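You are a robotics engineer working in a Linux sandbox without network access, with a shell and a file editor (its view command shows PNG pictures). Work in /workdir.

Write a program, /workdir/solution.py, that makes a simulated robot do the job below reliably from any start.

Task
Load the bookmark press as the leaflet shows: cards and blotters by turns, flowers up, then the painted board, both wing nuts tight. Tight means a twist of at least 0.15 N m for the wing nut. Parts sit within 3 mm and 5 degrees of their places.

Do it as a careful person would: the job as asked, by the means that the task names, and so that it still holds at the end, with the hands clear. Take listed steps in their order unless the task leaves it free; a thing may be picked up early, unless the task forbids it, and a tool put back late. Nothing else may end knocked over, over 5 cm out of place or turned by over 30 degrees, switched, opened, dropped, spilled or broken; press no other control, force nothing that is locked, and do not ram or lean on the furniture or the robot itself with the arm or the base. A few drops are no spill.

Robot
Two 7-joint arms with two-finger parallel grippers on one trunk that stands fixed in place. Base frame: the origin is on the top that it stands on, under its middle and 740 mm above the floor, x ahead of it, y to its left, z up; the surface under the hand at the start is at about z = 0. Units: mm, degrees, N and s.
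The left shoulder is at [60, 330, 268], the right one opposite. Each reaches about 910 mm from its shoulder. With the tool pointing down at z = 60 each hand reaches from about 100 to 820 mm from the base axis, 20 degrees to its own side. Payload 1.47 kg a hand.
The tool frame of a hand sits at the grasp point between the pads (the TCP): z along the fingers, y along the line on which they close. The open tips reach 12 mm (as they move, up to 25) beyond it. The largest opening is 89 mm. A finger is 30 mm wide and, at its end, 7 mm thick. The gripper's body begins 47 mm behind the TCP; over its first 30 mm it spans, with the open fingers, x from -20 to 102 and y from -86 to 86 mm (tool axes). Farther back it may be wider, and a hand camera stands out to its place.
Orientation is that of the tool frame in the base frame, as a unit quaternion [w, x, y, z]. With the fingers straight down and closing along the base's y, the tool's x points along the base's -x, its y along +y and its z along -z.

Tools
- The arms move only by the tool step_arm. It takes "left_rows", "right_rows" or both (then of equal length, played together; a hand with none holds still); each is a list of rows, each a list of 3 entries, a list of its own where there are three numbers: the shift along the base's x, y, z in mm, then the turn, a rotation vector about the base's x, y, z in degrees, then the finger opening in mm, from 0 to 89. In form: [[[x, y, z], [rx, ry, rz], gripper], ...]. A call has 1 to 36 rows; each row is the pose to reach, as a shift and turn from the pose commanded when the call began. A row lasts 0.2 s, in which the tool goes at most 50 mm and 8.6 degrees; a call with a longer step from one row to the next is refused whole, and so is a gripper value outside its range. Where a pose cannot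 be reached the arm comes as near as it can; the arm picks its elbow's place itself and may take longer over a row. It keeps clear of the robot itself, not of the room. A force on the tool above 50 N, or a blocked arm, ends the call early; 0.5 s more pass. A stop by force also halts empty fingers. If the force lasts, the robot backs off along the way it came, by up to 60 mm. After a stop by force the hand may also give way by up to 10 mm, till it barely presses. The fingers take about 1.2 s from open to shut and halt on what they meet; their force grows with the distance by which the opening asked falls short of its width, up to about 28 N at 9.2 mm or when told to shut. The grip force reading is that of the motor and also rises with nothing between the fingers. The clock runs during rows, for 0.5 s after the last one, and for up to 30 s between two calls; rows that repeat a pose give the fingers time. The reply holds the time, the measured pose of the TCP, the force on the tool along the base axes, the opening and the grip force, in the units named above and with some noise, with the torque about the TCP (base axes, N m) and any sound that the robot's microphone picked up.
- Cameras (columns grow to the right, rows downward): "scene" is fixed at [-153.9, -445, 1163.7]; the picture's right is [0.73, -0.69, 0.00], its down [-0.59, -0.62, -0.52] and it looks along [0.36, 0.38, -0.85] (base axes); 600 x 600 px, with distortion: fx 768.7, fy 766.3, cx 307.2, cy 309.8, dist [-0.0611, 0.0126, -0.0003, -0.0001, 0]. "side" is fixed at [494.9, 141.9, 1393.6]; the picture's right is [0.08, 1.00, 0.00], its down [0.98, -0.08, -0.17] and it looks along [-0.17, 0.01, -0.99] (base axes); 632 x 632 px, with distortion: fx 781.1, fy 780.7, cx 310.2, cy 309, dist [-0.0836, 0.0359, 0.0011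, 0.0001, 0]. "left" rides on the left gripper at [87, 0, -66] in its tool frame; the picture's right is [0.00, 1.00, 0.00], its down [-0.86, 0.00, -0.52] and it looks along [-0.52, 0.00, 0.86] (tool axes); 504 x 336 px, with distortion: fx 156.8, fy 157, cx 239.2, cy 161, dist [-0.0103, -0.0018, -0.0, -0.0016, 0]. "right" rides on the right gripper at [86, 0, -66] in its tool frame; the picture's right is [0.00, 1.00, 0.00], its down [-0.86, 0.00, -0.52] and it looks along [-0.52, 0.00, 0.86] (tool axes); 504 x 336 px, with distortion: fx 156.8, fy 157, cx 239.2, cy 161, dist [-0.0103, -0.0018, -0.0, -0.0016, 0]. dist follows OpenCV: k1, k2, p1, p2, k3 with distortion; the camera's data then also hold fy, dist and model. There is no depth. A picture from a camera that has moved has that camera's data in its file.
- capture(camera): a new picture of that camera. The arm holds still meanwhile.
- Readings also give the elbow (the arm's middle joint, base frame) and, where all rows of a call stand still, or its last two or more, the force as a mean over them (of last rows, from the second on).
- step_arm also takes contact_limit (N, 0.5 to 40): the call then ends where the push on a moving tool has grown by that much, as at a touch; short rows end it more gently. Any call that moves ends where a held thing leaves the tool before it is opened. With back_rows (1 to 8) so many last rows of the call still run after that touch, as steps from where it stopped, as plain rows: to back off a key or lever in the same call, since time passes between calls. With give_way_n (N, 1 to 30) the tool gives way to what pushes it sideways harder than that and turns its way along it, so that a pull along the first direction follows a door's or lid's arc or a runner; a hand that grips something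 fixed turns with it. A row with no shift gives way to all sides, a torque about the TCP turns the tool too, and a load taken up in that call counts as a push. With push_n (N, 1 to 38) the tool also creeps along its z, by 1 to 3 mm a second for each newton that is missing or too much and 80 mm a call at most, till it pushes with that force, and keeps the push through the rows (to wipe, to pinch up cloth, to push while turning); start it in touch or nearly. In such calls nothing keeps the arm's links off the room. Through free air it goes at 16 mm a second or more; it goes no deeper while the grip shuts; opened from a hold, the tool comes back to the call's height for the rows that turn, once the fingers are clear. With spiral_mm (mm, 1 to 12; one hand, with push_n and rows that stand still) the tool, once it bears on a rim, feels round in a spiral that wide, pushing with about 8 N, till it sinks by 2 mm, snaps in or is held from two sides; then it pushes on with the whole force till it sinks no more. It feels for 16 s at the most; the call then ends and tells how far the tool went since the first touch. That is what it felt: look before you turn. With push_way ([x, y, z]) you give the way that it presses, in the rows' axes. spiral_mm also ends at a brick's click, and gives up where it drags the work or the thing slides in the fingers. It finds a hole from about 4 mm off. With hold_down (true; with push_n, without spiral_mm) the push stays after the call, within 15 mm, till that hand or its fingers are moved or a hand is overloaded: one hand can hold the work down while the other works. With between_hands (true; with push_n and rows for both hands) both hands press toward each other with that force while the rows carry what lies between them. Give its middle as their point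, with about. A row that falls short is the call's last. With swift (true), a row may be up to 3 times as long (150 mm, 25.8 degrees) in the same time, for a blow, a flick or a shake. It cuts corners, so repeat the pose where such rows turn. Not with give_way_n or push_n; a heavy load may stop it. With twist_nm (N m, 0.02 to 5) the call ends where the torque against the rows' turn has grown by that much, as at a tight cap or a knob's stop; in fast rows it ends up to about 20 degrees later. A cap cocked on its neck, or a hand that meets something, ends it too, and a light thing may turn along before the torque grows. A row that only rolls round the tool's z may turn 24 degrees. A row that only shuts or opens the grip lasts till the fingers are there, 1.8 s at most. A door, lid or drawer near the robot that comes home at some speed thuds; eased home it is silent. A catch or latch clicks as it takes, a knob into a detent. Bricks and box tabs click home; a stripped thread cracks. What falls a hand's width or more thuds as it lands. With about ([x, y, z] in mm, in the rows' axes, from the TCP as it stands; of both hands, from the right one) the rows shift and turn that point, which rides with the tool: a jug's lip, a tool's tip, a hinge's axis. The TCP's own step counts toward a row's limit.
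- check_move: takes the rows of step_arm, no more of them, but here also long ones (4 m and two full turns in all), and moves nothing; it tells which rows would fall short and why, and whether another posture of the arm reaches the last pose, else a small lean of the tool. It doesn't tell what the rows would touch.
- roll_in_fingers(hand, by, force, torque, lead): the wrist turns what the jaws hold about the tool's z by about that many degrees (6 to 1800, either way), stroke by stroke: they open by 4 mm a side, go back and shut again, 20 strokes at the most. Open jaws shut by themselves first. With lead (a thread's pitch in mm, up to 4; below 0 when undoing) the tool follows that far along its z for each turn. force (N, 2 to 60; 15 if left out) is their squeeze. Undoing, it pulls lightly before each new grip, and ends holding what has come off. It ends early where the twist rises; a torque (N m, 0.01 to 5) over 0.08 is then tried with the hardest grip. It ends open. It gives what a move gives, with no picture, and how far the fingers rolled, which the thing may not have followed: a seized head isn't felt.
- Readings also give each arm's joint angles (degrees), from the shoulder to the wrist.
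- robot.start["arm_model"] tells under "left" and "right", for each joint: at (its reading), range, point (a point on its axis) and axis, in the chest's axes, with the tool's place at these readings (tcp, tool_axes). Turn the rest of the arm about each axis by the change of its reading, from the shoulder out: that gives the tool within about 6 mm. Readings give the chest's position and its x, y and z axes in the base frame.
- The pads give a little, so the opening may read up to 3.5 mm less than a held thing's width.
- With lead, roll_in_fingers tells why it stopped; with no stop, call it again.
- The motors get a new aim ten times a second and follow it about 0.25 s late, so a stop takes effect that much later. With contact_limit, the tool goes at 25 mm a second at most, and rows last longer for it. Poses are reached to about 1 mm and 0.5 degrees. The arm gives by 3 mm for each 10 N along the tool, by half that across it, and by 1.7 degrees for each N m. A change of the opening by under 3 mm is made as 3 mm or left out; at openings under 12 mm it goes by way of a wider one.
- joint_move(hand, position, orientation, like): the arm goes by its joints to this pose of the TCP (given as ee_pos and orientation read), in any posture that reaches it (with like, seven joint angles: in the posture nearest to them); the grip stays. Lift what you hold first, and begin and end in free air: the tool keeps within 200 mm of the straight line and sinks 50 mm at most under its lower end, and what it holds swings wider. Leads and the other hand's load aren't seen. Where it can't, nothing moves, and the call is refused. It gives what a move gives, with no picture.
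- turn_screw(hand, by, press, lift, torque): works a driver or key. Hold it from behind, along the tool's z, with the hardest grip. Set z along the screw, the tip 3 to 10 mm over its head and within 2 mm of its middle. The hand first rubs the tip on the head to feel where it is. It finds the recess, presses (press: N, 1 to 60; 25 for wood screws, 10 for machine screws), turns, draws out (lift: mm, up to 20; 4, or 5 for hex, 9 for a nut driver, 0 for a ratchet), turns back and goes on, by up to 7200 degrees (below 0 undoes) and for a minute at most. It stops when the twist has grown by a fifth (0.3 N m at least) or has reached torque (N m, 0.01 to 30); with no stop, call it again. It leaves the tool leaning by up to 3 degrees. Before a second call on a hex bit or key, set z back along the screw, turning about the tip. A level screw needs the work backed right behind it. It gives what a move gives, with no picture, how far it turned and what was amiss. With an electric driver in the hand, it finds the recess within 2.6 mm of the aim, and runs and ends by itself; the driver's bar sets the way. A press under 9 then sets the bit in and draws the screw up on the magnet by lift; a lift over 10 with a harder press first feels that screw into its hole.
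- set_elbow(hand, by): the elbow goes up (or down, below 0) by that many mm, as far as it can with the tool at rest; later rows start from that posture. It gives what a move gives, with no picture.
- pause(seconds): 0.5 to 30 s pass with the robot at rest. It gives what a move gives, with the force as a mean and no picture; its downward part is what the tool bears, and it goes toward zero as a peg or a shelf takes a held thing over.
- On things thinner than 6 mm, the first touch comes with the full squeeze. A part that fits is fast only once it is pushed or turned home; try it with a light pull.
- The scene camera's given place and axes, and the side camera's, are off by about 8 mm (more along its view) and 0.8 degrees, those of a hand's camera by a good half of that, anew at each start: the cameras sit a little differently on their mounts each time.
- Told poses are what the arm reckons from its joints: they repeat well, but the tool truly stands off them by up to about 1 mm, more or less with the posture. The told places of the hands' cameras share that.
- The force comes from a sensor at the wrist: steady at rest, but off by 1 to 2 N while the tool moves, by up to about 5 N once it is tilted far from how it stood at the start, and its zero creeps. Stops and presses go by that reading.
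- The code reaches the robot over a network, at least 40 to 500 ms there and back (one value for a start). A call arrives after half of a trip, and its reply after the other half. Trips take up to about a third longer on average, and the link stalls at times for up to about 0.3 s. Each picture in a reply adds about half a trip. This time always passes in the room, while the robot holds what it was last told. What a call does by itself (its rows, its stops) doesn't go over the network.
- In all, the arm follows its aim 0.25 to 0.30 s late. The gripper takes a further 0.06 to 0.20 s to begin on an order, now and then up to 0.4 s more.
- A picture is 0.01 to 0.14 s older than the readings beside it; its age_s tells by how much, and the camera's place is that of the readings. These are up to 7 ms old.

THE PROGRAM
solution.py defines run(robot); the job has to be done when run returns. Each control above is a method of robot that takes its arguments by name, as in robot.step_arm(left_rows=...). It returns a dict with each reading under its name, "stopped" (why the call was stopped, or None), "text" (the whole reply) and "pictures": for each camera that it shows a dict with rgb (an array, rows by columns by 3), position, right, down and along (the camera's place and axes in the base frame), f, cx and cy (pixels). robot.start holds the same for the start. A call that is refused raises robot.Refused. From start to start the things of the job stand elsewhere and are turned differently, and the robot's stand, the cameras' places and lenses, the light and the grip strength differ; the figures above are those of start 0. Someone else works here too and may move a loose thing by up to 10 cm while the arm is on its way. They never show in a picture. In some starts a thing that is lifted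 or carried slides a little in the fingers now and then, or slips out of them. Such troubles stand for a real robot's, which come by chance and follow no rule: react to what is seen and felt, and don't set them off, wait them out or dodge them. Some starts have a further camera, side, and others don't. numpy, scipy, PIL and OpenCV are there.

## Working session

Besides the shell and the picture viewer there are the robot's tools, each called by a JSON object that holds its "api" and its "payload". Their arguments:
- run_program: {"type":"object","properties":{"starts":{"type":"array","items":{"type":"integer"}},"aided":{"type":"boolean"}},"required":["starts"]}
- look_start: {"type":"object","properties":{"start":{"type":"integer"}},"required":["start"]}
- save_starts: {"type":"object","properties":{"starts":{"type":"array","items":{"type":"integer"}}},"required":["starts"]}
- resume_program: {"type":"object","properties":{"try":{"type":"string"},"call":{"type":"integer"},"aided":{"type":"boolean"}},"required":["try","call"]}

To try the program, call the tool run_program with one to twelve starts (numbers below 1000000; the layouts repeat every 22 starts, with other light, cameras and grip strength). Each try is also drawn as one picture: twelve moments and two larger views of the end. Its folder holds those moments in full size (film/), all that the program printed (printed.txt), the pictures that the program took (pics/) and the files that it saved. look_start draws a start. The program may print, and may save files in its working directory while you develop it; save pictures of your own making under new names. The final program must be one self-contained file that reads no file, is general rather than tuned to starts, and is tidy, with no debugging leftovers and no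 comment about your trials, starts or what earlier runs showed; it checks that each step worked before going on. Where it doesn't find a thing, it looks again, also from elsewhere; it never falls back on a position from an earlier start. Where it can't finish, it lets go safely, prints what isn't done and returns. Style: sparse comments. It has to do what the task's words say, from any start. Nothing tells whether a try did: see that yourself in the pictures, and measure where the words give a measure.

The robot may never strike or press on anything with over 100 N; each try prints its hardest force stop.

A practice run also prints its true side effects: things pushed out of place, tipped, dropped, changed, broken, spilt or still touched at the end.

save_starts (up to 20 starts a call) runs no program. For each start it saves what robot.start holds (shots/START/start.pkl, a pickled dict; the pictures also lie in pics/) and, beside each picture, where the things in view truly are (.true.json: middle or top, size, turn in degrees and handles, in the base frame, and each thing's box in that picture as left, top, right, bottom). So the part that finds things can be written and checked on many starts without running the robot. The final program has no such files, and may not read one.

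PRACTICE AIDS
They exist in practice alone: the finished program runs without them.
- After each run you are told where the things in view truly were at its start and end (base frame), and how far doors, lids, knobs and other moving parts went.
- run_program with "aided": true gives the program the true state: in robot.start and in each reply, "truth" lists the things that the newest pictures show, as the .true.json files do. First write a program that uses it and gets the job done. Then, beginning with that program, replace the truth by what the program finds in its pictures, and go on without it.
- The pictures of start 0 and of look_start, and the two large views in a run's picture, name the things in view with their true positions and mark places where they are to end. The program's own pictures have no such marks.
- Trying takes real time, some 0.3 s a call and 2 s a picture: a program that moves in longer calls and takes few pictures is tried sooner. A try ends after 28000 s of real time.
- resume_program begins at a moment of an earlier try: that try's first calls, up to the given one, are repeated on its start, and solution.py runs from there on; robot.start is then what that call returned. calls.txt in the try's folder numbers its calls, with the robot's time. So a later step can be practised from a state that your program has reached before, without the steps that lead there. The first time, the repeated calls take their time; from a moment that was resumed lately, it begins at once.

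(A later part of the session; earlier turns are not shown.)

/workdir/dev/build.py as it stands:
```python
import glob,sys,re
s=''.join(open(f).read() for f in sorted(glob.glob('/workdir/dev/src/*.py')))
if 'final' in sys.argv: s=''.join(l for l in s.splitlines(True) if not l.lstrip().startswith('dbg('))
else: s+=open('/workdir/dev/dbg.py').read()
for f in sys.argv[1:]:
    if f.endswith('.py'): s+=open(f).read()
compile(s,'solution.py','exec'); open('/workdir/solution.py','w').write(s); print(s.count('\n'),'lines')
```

{"api": "run_program", "payload": {"starts": [0,1,3,5,7,9,10,12,13,16,19,21], "aided": true}}

```text
start 0: the program ran to its end; ended at 1845 s after 1239 calls; force stops 0; side effects: none; picture: runs/029_start0/film.png
truly, at the start (base frame, mm): press base middle [313.0, 151.0, 25.0], turned -97.0 degrees; corrugated card middle [217.0, 442.0, 20.0], turned -90.0 degrees; daisy blotter middle [294.0, -108.0, 19.0], turned -90.0 degrees; corrugated card middle [303.0, 442.0, 20.0], turned -90.0 degrees; fern blotter middle [380.0, -108.0, 20.0], turned -90.0 degrees; corrugated card middle [389.0, 442.0, 20.0], turned -90.0 degrees; painted board middle [440.0, -132.0, 25.0], turned 71.0 degrees; wing nut middle [147.0, 35.0, 5.0], turned 45.0 degrees; wing nut middle [217.0, -220.0, 12.0], turned -166.0 degrees; blotter tray middle [356.0, -108.0, 9.0], turned -90.0 degrees; bookmark press leaflet middle [624.0, 150.0, 133.0], turned -90.0 degrees
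truly, at the end (base frame, mm): press base middle [311.0, 150.0, 25.0], turned -96.0 degrees; corrugated card middle [310.0, 150.0, 29.0], turned 84.0 degrees; daisy blotter middle [260.0, 134.0, 19.0], turned -32.0 degrees; corrugated card middle [310.0, 150.0, 22.0], turned -96.0 degrees; fern blotter middle [310.0, 150.0, 25.0], turned -96.0 degrees; corrugated card middle [275.0, 159.0, 16.0], turned -95.0 degrees; painted board middle [379.0, 217.0, 12.0], turned -97.0 degrees; wing nut middle [147.0, 35.0, 5.0], turned 45.0 degrees; wing nut middle [217.0, -220.0, 12.0], turned -166.0 degrees; card tray middle [303.0, 442.0, 9.0], turned -90.0 degrees
Looking again: dropped.
Looking again: dropped.
Looking again: dropped.
Looking again: the card is not where it was.
Looking again: the right hand did not arrive (stopped in row 8 (right hand): the held thing left the tool; the commanded pose is now the measured one).
Looking again: the fern is askew in the fingers.
Looking again: the fern is not where it was.
Looking again: dropped.
Looking again: dropped.
Looking again: the press is not as it should be.
Looking again: the press is not as it should be.
Looking again: the press is not as it should be.
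Stopped: the press is not as it should be. Not done: layer 6 (board).

start 1: the program ran to its end; ended at 1057 s after 756 calls; force stops 0; side effects: none; picture: runs/029_start1/film.png
truly, at the start (base frame, mm): press base middle [350.0, 131.0, 25.0], turned -116.0 degrees; corrugated card middle [222.0, 461.0, 20.0], turned -102.0 degrees; daisy blotter middle [293.0, -130.0, 19.0], turned -90.0 degrees; corrugated card middle [306.0, 442.0, 20.0], turned -102.0 degrees; fern blotter middle [379.0, -130.0, 19.0], turned -90.0 degrees; corrugated card middle [390.0, 423.0, 20.0], turned -102.0 degrees; painted board middle [481.0, -165.0, 25.0], turned -34.0 degrees; wing nut middle [196.0, 147.0, 5.0], turned -19.0 degrees; wing nut middle [145.0, -154.0, 5.0], turned 147.0 degrees; blotter tray middle [355.0, -130.0, 9.0], turned -90.0 degrees; bookmark press leaflet middle [624.0, 148.0, 133.0], turned -90.0 degrees
truly, at the end (base frame, mm): press base middle [349.0, 131.0, 25.0], turned -116.0 degrees; corrugated card middle [349.0, 132.0, 24.0], turned 63.0 degrees; daisy blotter middle [350.0, 132.0, 18.0], turned -117.0 degrees; corrugated card middle [393.0, 80.0, 17.0], turned -102.0 degrees; fern blotter middle [379.0, -130.0, 19.0], turned -90.0 degrees; corrugated card middle [319.0, 156.0, 16.0], turned -116.0 degrees; painted board middle [502.0, -343.0, 6.0], turned -4.0 degrees; wing nut middle [196.0, 147.0, 5.0], turned -19.0 degrees; wing nut middle [145.0, -154.0, 5.0], turned 147.0 degrees; card tray middle [306.0, 442.0, 9.0], turned -102.0 degrees
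Looking again: dropped.
Looking again: the right hand finds no way there.
Looking again: dropped.
Looking again: dropped.
Looking again: the left hand finds no way there.
Looking again: the press is not as it should be.
Looking again: the left hand finds no way there.
Stopped: the left hand finds no way there. Not done: layer 3 (card), layer 4 (fern), layer 5 (card), layer 6 (board).

start 3: the program ran to its end; ended at 1262 s after 826 calls; force stops 0; side effects: none; picture: runs/029_start3/film.png
truly, at the start (base frame, mm): press base middle [305.0, 145.0, 25.0], turned -171.0 degrees; corrugated card middle [242.0, 462.0, 20.0], turned -78.0 degrees; daisy blotter middle [211.0, -82.0, 19.0], turned -104.0 degrees; corrugated card middle [326.0, 479.0, 20.0], turned -78.0 degrees; fern blotter middle [295.0, -102.0, 19.0], turned -104.0 degrees; corrugated card middle [410.0, 497.0, 20.0], turned -78.0 degrees; painted board middle [442.0, -166.0, 19.0], turned -15.0 degrees; wing nut middle [145.0, -27.0, 12.0], turned -121.0 degrees; wing nut middle [140.0, -133.0, 11.0], turned 90.0 degrees; bookmark press leaflet middle [631.0, 132.0, 133.0], turned -90.0 degrees; blotter tray middle [272.0, -96.0, 9.0], turned -104.0 degrees
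truly, at the end (base frame, mm): press base middle [305.0, 154.0, 25.0], turned -168.0 degrees; corrugated card middle [305.0, 154.0, 20.0], turned -168.0 degrees; daisy blotter middle [525.0, -317.0, 1.0], turned -171.0 degrees; corrugated card middle [326.0, 479.0, 20.0], turned -78.0 degrees; fern blotter middle [295.0, -102.0, 19.0], turned -104.0 degrees; corrugated card middle [312.0, 110.0, 11.0], turned -168.0 degrees; painted board middle [442.0, -166.0, 19.0], turned -15.0 degrees; wing nut middle [145.0, -27.0, 12.0], turned -121.0 degrees; wing nut middle [140.0, -133.0, 11.0], turned 90.0 degrees; card tray middle [326.0, 479.0, 9.0], turned -78.0 degrees
Looking again: dropped.
Looking again: the card is not where it was.
Looking again: dropped.
Looking again: the daisy does not stay in the fingers.
Looking again: the daisy does not stay in the fingers.
Looking again: the daisy does not go over the bolts.
Stopped: the press is not to be seen. Not done: layer 2 (daisy), layer 3 (card), layer 4 (fern), layer 5 (card), layer 6 (board).

start 5: the program ran to its end; ended at 1828 s after 1382 calls; force stops 0; side effects: none; picture: runs/029_start5/film.png
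truly, at the start (base frame, mm): press base middle [72.0, 130.0, 25.0], turned 1.0 degrees; corrugated card middle [210.0, 468.0, 20.0], turned -95.0 degrees; daisy blotter middle [243.0, -80.0, 19.0], turned -90.0 degrees; corrugated card middle [296.0, 461.0, 20.0], turned -95.0 degrees; fern blotter middle [329.0, -80.0, 19.0], turned -90.0 degrees; corrugated card middle [381.0, 454.0, 20.0], turned -95.0 degrees; painted board middle [416.0, -134.0, 25.0], turned 162.0 degrees; wing nut middle [200.0, 61.0, 9.0], turned -16.0 degrees; wing nut middle [37.0, -142.0, 5.0], turned -144.0 degrees; bookmark press leaflet middle [574.0, 200.0, 133.0], turned -90.0 degrees; blotter tray middle [305.0, -80.0, 9.0], turned -90.0 degrees
truly, at the end (base frame, mm): press base middle [287.0, 179.0, 25.0], turned 4.0 degrees; corrugated card middle [288.0, 179.0, 19.0], turned -176.0 degrees; daisy blotter middle [288.0, 179.0, 22.0], turned -176.0 degrees; corrugated card middle [288.0, 179.0, 25.0], turned -176.0 degrees; fern blotter middle [317.0, 226.0, 16.0], turned 4.0 degrees; corrugated card middle [287.0, 128.0, 10.0], turned -176.0 degrees; painted board middle [437.0, -294.0, 6.0], turned 177.0 degrees; wing nut middle [200.0, 61.0, 9.0], turned -16.0 degrees; wing nut middle [37.0, -142.0, 5.0], turned -144.0 degrees; card tray middle [296.0, 461.0, 9.0], turned -95.0 degrees
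Looking again: dropped.
Looking again: the left hand finds no way there.
Looking again: dropped.
Looking again: the daisy does not stay in the fingers.
Looking again: the daisy does not go over the bolts.
Looking again: dropped.
Looking again: dropped.
Looking again: the fern does not stay in the fingers.
Looking again: the right hand finds no way there.
Looking again: the left hand finds no way there.
Stopped: the right hand finds no way there. Not done: layer 4 (fern), layer 5 (card), layer 6 (board).

start 7: the program ran to its end; ended at 814 s after 606 calls; force stops 0; side effects: none; picture: runs/029_start7/film.png
truly, at the start (base frame, mm): press base middle [292.0, 150.0, 25.0], turned -17.0 degrees; corrugated card middle [130.0, 530.0, 20.0], turned -91.0 degrees; daisy blotter middle [219.0, -72.0, 19.0], turned -94.0 degrees; corrugated card middle [216.0, 529.0, 20.0], turned -91.0 degrees; fern blotter middle [305.0, -78.0, 19.0], turned -94.0 degrees; corrugated card middle [302.0, 528.0, 20.0], turned -91.0 degrees; painted board middle [337.0, -56.0, 26.0], turned 13.0 degrees; wing nut middle [137.0, 151.0, 5.0], turned -65.0 degrees; wing nut middle [152.0, -96.0, 11.0], turned -74.0 degrees; bookmark press leaflet middle [567.0, 166.0, 133.0], turned -88.0 degrees; blotter tray middle [281.0, -77.0, 9.0], turned -94.0 degrees
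truly, at the end (base frame, mm): press base middle [293.0, 152.0, 25.0], turned -17.0 degrees; corrugated card middle [130.0, 530.0, 20.0], turned -91.0 degrees; daisy blotter middle [494.0, 570.0, 1.0], turned -78.0 degrees; corrugated card middle [292.0, 153.0, 22.0], turned 163.0 degrees; fern blotter middle [305.0, -78.0, 19.0], turned -94.0 degrees; corrugated card middle [279.0, 114.0, 12.0], turned 163.0 degrees; painted board middle [337.0, -317.0, 6.0], turned -1.0 degrees; wing nut middle [137.0, 151.0, 5.0], turned -65.0 degrees; wing nut middle [152.0, -96.0, 11.0], turned -74.0 degrees; card tray middle [216.0, 529.0, 9.0], turned -91.0 degrees
Looking again: dropped.
Looking again: dropped.
Looking again: the daisy does not go over the bolts.
Looking again: the press is not to be seen.
Looking again: the press is not to be seen.
Stopped: the press is not to be seen. Not done: layer 2 (daisy), layer 3 (card), layer 4 (fern), layer 5 (card), layer 6 (board).

start 9: the program ran to its end; ended at 1137 s after 805 calls; force stops 0; side effects: none; picture: runs/029_start9/film.png
truly, at the start (base frame, mm): press base middle [175.0, -132.0, 25.0], turned 6.0 degrees; corrugated card middle [201.0, 101.0, 20.0], turned -77.0 degrees; daisy blotter middle [293.0, -330.0, 19.0], turned -90.0 degrees; corrugated card middle [285.0, 119.0, 20.0], turned -77.0 degrees; fern blotter middle [379.0, -330.0, 19.0], turned -90.0 degrees; corrugated card middle [368.0, 138.0, 20.0], turned -77.0 degrees; painted board middle [435.0, -441.0, 20.0], turned -104.0 degrees; wing nut middle [153.0, -267.0, 5.0], turned 110.0 degrees; wing nut middle [178.0, -521.0, 5.0], turned 131.0 degrees; blotter tray middle [355.0, -330.0, 9.0], turned -90.0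 degrees; bookmark press leaflet middle [624.0, -50.0, 133.0], turned -90.0 degrees; card tray middle [285.0, 119.0, 9.0], turned -77.0 degrees
truly, at the end (base frame, mm): press base middle [114.0, -80.0, 25.0], turned 9.0 degrees; corrugated card middle [200.0, 102.0, 20.0], turned -78.0 degrees; daisy blotter middle [135.0, -117.0, 15.0], turned -175.0 degrees; corrugated card middle [284.0, 121.0, 20.0], turned -78.0 degrees; fern blotter middle [376.0, -331.0, 19.0], turned -87.0 degrees; corrugated card middle [108.0, -123.0, 11.0], turned -171.0 degrees; painted board middle [576.0, -501.0, 6.0], turned -119.0 degrees; wing nut middle [153.0, -267.0, 5.0], turned 110.0 degrees; wing nut middle [178.0, -521.0, 5.0], turned 131.0 degrees; blotter tray middle [355.0, -330.0, 9.0], turned -90.0 degrees
Looking again: dropped.
Looking again: dropped.
Looking again: the daisy does not stay in the fingers.
Looking again: the daisy does not stay in the fingers.
Looking again: the daisy does not stay in the fingers.
Stopped: the press is not as it should be. Not done: layer 2 (daisy), layer 3 (card), layer 4 (fern), layer 5 (card), layer 6 (board).

start 10: the program ran to its end; ended at 1551 s after 1023 calls; force stops 0; side effects: none; picture: runs/029_start10/film.png
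truly, at the start (base frame, mm): press base middle [209.0, 113.0, 25.0], turned 24.0 degrees; corrugated card middle [217.0, 453.0, 20.0], turned -87.0 degrees; daisy blotter middle [293.0, -130.0, 19.0], turned -90.0 degrees; corrugated card middle [303.0, 457.0, 20.0], turned -87.0 degrees; fern blotter middle [379.0, -131.0, 25.0], turned -90.0 degrees; corrugated card middle [389.0, 461.0, 20.0], turned -87.0 degrees; painted board middle [425.0, -216.0, 22.0], turned 22.0 degrees; wing nut middle [216.0, -93.0, 12.0], turned -92.0 degrees; wing nut middle [83.0, -182.0, 5.0], turned -124.0 degrees; blotter tray middle [355.0, -130.0, 9.0], turned -90.0 degrees; bookmark press leaflet middle [624.0, 150.0, 133.0], turned -90.0 degrees
truly, at the end (base frame, mm): press base middle [209.0, 113.0, 25.0], turned 24.0 degrees; corrugated card middle [217.0, 453.0, 20.0], turned -87.0 degrees; daisy blotter middle [210.0, 113.0, 18.0], turned -156.0 degrees; corrugated card middle [209.0, 113.0, 21.0], turned 23.0 degrees; fern blotter middle [223.0, 160.0, 17.0], turned 27.0 degrees; corrugated card middle [214.0, 72.0, 16.0], turned -156.0 degrees; painted board middle [525.0, -336.0, 6.0], turned 8.0 degrees; wing nut middle [216.0, -93.0, 12.0], turned -92.0 degrees; wing nut middle [83.0, -182.0, 5.0], turned -124.0 degrees; card tray middle [303.0, 457.0, 9.0], turned -87.0 degrees
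Looking again: dropped.
Looking again: dropped.
Looking again: dropped.
Looking again: the card does not go over the bolts.
Looking again: dropped.
Looking again: the left hand finds no way there.
Looking again: the left hand finds no way there.
Looking again: the right hand finds no way there.
Stopped: the left hand finds no way there. Not done: layer 4 (fern), layer 5 (card), layer 6 (board).

start 12: the program ran to its end; ended at 1702 s after 1105 calls; force stops 0; side effects: none; picture: runs/029_start12/film.png
truly, at the start (base frame, mm): press base middle [259.0, 121.0, 25.0], turned 178.0 degrees; corrugated card middle [234.0, 470.0, 20.0], turned -111.0 degrees; daisy blotter middle [292.0, -130.0, 19.0], turned -89.0 degrees; corrugated card middle [315.0, 439.0, 20.0], turned -111.0 degrees; fern blotter middle [379.0, -130.0, 19.0], turned -90.0 degrees; corrugated card middle [395.0, 409.0, 20.0], turned -111.0 degrees; painted board middle [408.0, -83.0, 26.0], turned 4.0 degrees; wing nut middle [69.0, 99.0, 5.0], turned -136.0 degrees; wing nut middle [69.0, -102.0, 5.0], turned 98.0 degrees; blotter tray middle [355.0, -130.0, 9.0], turned -90.0 degrees; bookmark press leaflet middle [625.0, 156.0, 133.0], turned -90.0 degrees
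truly, at the end (base frame, mm): press base middle [260.0, 122.0, 25.0], turned 177.0 degrees; corrugated card middle [338.0, 188.0, 2.0], turned 180.0 degrees; daisy blotter middle [260.0, 122.0, 18.0], turned -3.0 degrees; corrugated card middle [259.0, 122.0, 21.0], turned 177.0 degrees; fern blotter middle [259.0, 122.0, 24.0], turned -3.0 degrees; corrugated card middle [250.0, 80.0, 19.0], turned 177.0 degrees; painted board middle [259.0, 122.0, 31.0], turned -3.0 degrees; wing nut middle [69.0, 99.0, 5.0], turned -136.0 degrees; wing nut middle [69.0, -102.0, 5.0], turned 98.0 degrees; card tray middle [315.0, 439.0, 9.0], turned -111.0 degrees
Looking again: dropped.
Looking again: dropped.
Looking again: dropped.
Looking again: dropped.
Looking again: the fern does not go over the bolts.
Looking again: the fern is not where it was.
Looking again: dropped.
Looking again: dropped.
The press is loaded and both wing nuts are tight.

start 13: the program ran to its end; ended at 1235 s after 1001 calls; force stops 0; side effects: none; picture: runs/029_start13/film.png
truly, at the start (base frame, mm): press base middle [229.0, -92.0, 25.0], turned 41.0 degrees; corrugated card middle [200.0, 171.0, 20.0], turned -88.0 degrees; daisy blotter middle [293.0, -430.0, 19.0], turned -90.0 degrees; corrugated card middle [286.0, 173.0, 20.0], turned -88.0 degrees; fern blotter middle [379.0, -430.0, 19.0], turned -90.0 degrees; corrugated card middle [372.0, 176.0, 20.0], turned -88.0 degrees; painted board middle [417.0, -411.0, 26.0], turned 69.0 degrees; wing nut middle [220.0, -314.0, 12.0], turned 162.0 degrees; wing nut middle [123.0, -604.0, 5.0], turned 106.0 degrees; bookmark press leaflet middle [614.0, -46.0, 133.0], turned -91.0 degrees; blotter tray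 middle [355.0, -430.0, 9.0], turned -90.0 degrees; card tray middle [286.0, 173.0, 9.0], turned -88.0 degrees
truly, at the end (base frame, mm): press base middle [255.0, -93.0, 25.0], turned 41.0 degrees; corrugated card middle [200.0, 171.0, 20.0], turned -88.0 degrees; daisy blotter middle [255.0, -93.0, 23.0], turned 41.0 degrees; corrugated card middle [254.0, -94.0, 20.0], turned -139.0 degrees; fern blotter middle [379.0, -430.0, 19.0], turned -90.0 degrees; corrugated card middle [226.0, -57.0, 10.0], turned -138.0 degrees; painted board middle [578.0, -592.0, 6.0], turned 69.0 degrees; wing nut middle [220.0, -314.0, 12.0], turned 162.0 degrees; wing nut middle [123.0, -604.0, 5.0], turned 106.0 degrees; blotter tray middle [355.0, -430.0, 9.0], turned -90.0 degrees
Looking again: dropped.
Looking again: the right hand finds no way there.
Looking again: dropped.
Looking again: the daisy does not stay in the fingers.
Looking again: the daisy does not stay in the fingers.
Looking again: the daisy does not go over the bolts.
Looking again: the press is not as it should be.
Looking again: the press is not to be seen.
Looking again: the press is not to be seen.
Looking again: the press is not to be seen.
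Stopped: the press is not to be seen. Not done: layer 3 (card), layer 4 (fern), layer 5 (card), layer 6 (board).

start 16: the program ran to its end; ended at 1216 s after 906 calls; force stops 0; side effects: none; picture: runs/029_start16/film.png
truly, at the start (base frame, mm): press base middle [380.0, 106.0, 25.0], turned -110.0 degrees; corrugated card middle [241.0, 390.0, 20.0], turned -83.0 degrees; daisy blotter middle [293.0, -180.0, 19.0], turned -90.0 degrees; corrugated card middle [326.0, 401.0, 20.0], turned -83.0 degrees; fern blotter middle [379.0, -180.0, 20.0], turned -90.0 degrees; corrugated card middle [412.0, 411.0, 20.0], turned -83.0 degrees; painted board middle [439.0, -165.0, 25.0], turned -80.0 degrees; wing nut middle [83.0, -97.0, 5.0], turned 111.0 degrees; wing nut middle [285.0, -360.0, 5.0], turned -63.0 degrees; bookmark press leaflet middle [629.0, 135.0, 133.0], turned -90.0 degrees; blotter tray middle [355.0, -180.0, 9.0], turned -90.0 degrees
truly, at the end (base frame, mm): press base middle [397.0, 95.0, 25.0], turned -108.0 degrees; corrugated card middle [241.0, 390.0, 20.0], turned -83.0 degrees; daisy blotter middle [347.0, 117.0, 12.0], turned -108.0 degrees; corrugated card middle [397.0, 93.0, 16.0], turned -108.0 degrees; fern blotter middle [379.0, -180.0, 19.0], turned -90.0 degrees; corrugated card middle [345.0, 113.0, 9.0], turned -108.0 degrees; painted board middle [519.0, -405.0, 6.0], turned -5.0 degrees; wing nut middle [83.0, -97.0, 5.0], turned 111.0 degrees; wing nut middle [285.0, -360.0, 5.0], turned -63.0 degrees; card tray middle [326.0, 401.0, 9.0], turned -83.0 degrees
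Looking again: dropped.
Looking again: the right hand finds no way there.
Looking again: the press is not as it should be.
Looking again: dropped.
Looking again: the daisy does not stay in the fingers.
Looking again: the daisy does not stay in the fingers.
Looking again: the right hand did not arrive (stopped in row 4 (right hand): the held thing left the tool; the commanded pose is now the measured one).
Stopped: the daisy does not stay in the fingers. Not done: layer 2 (daisy), layer 3 (card), layer 4 (fern), layer 5 (card), layer 6 (board).

start 19: the program ran to its end; ended at 1453 s after 976 calls; force stops 0; side effects: none; picture: runs/029_start19/film.png
truly, at the start (base frame, mm): press base middle [373.0, 144.0, 25.0], turned 126.0 degrees; corrugated card middle [204.0, 472.0, 20.0], turned -90.0 degrees; daisy blotter middle [233.0, -141.0, 19.0], turned -91.0 degrees; corrugated card middle [290.0, 473.0, 20.0], turned -90.0 degrees; fern blotter middle [318.0, -147.0, 25.0], turned -91.0 degrees; corrugated card middle [376.0, 473.0, 20.0], turned -90.0 degrees; painted board middle [339.0, -211.0, 25.0], turned -140.0 degrees; wing nut middle [179.0, 61.0, 5.0], turned -167.0 degrees; wing nut middle [35.0, -111.0, 5.0], turned 131.0 degrees; bookmark press leaflet middle [581.0, 161.0, 133.0], turned -91.0 degrees; blotter tray middle [295.0, -146.0, 9.0], turned -92.0 degrees
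truly, at the end (base frame, mm): press base middle [372.0, 144.0, 25.0], turned 126.0 degrees; corrugated card middle [371.0, 144.0, 18.0], turned 126.0 degrees; daisy blotter middle [381.0, 130.0, 21.0], turned -15.0 degrees; corrugated card middle [372.0, 145.0, 25.0], turned 126.0 degrees; fern blotter middle [333.0, 156.0, 30.0], turned -43.0 degrees; corrugated card middle [333.0, 119.0, 16.0], turned -54.0 degrees; painted board middle [514.0, -284.0, 6.0], turned -113.0 degrees; wing nut middle [179.0, 61.0, 5.0], turned -167.0 degrees; wing nut middle [35.0, -111.0, 5.0], turned 131.0 degrees; card tray middle [290.0, 473.0, 9.0], turned -90.0 degrees
Looking again: the right hand did not arrive (stopped in row 7 (right hand): the held thing left the tool; the commanded pose is now the measured one).
Looking again: dropped.
Looking again: the right hand finds no way there.
Looking again: dropped.
Looking again: dropped.
Looking again: dropped.
Looking again: the card is not where it was.
Looking again: the card is not where it was.
Looking again: the card is not where it was.
Looking again: the card is not where it was.
Stopped: the card is not where it was. Not done: layer 5 (card), layer 6 (board).

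start 21: the program ran to its end; ended at 748 s after 597 calls; force stops 0; side effects: none; picture: runs/029_start21/film.png
truly, at the start (base frame, mm): press base middle [374.0, 243.0, 25.0], turned -144.0 degrees; corrugated card middle [225.0, 478.0, 20.0], turned -91.0 degrees; daisy blotter middle [293.0, -130.0, 19.0], turned -90.0 degrees; corrugated card middle [311.0, 477.0, 20.0], turned -91.0 degrees; fern blotter middle [379.0, -130.0, 22.0], turned -89.0 degrees; corrugated card middle [397.0, 475.0, 20.0], turned -91.0 degrees; painted board middle [441.0, -43.0, 23.0], turned 64.0 degrees; wing nut middle [360.0, 100.0, 5.0], turned 47.0 degrees; wing nut middle [108.0, -147.0, 5.0], turned 71.0 degrees; bookmark press leaflet middle [627.0, 172.0, 133.0], turned -90.0 degrees; blotter tray middle [355.0, -130.0, 9.0], turned -90.0 degrees; card tray middle [311.0, 477.0, 9.0], turned -91.0 degrees
truly, at the end (base frame, mm): press base middle [385.0, 240.0, 25.0], turned -144.0 degrees; corrugated card middle [225.0, 478.0, 20.0], turned -91.0 degrees; daisy blotter middle [577.0, 559.0, 1.0], turned -99.0 degrees; corrugated card middle [311.0, 477.0, 20.0], turned -91.0 degrees; fern blotter middle [379.0, -130.0, 19.0], turned -89.0 degrees; corrugated card middle [399.0, 209.0, 14.0], turned -143.0 degrees; painted board middle [502.0, -344.0, 6.0], turned 4.0 degrees; wing nut middle [360.0, 100.0, 5.0], turned 47.0 degrees; wing nut middle [108.0, -147.0, 5.0], turned 71.0 degrees; card tray middle [311.0, 477.0, 9.0], turned -91.0 degrees
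Looking again: dropped.
Looking again: dropped.
Looking again: the daisy does not stay in the fingers.
Looking again: the daisy does not go over the bolts.
Looking again: the press is not to be seen.
Stopped: the press is not to be seen. Not done: layer 2 (daisy), layer 3 (card), layer 4 (fern), layer 5 (card), layer 6 (board).
```

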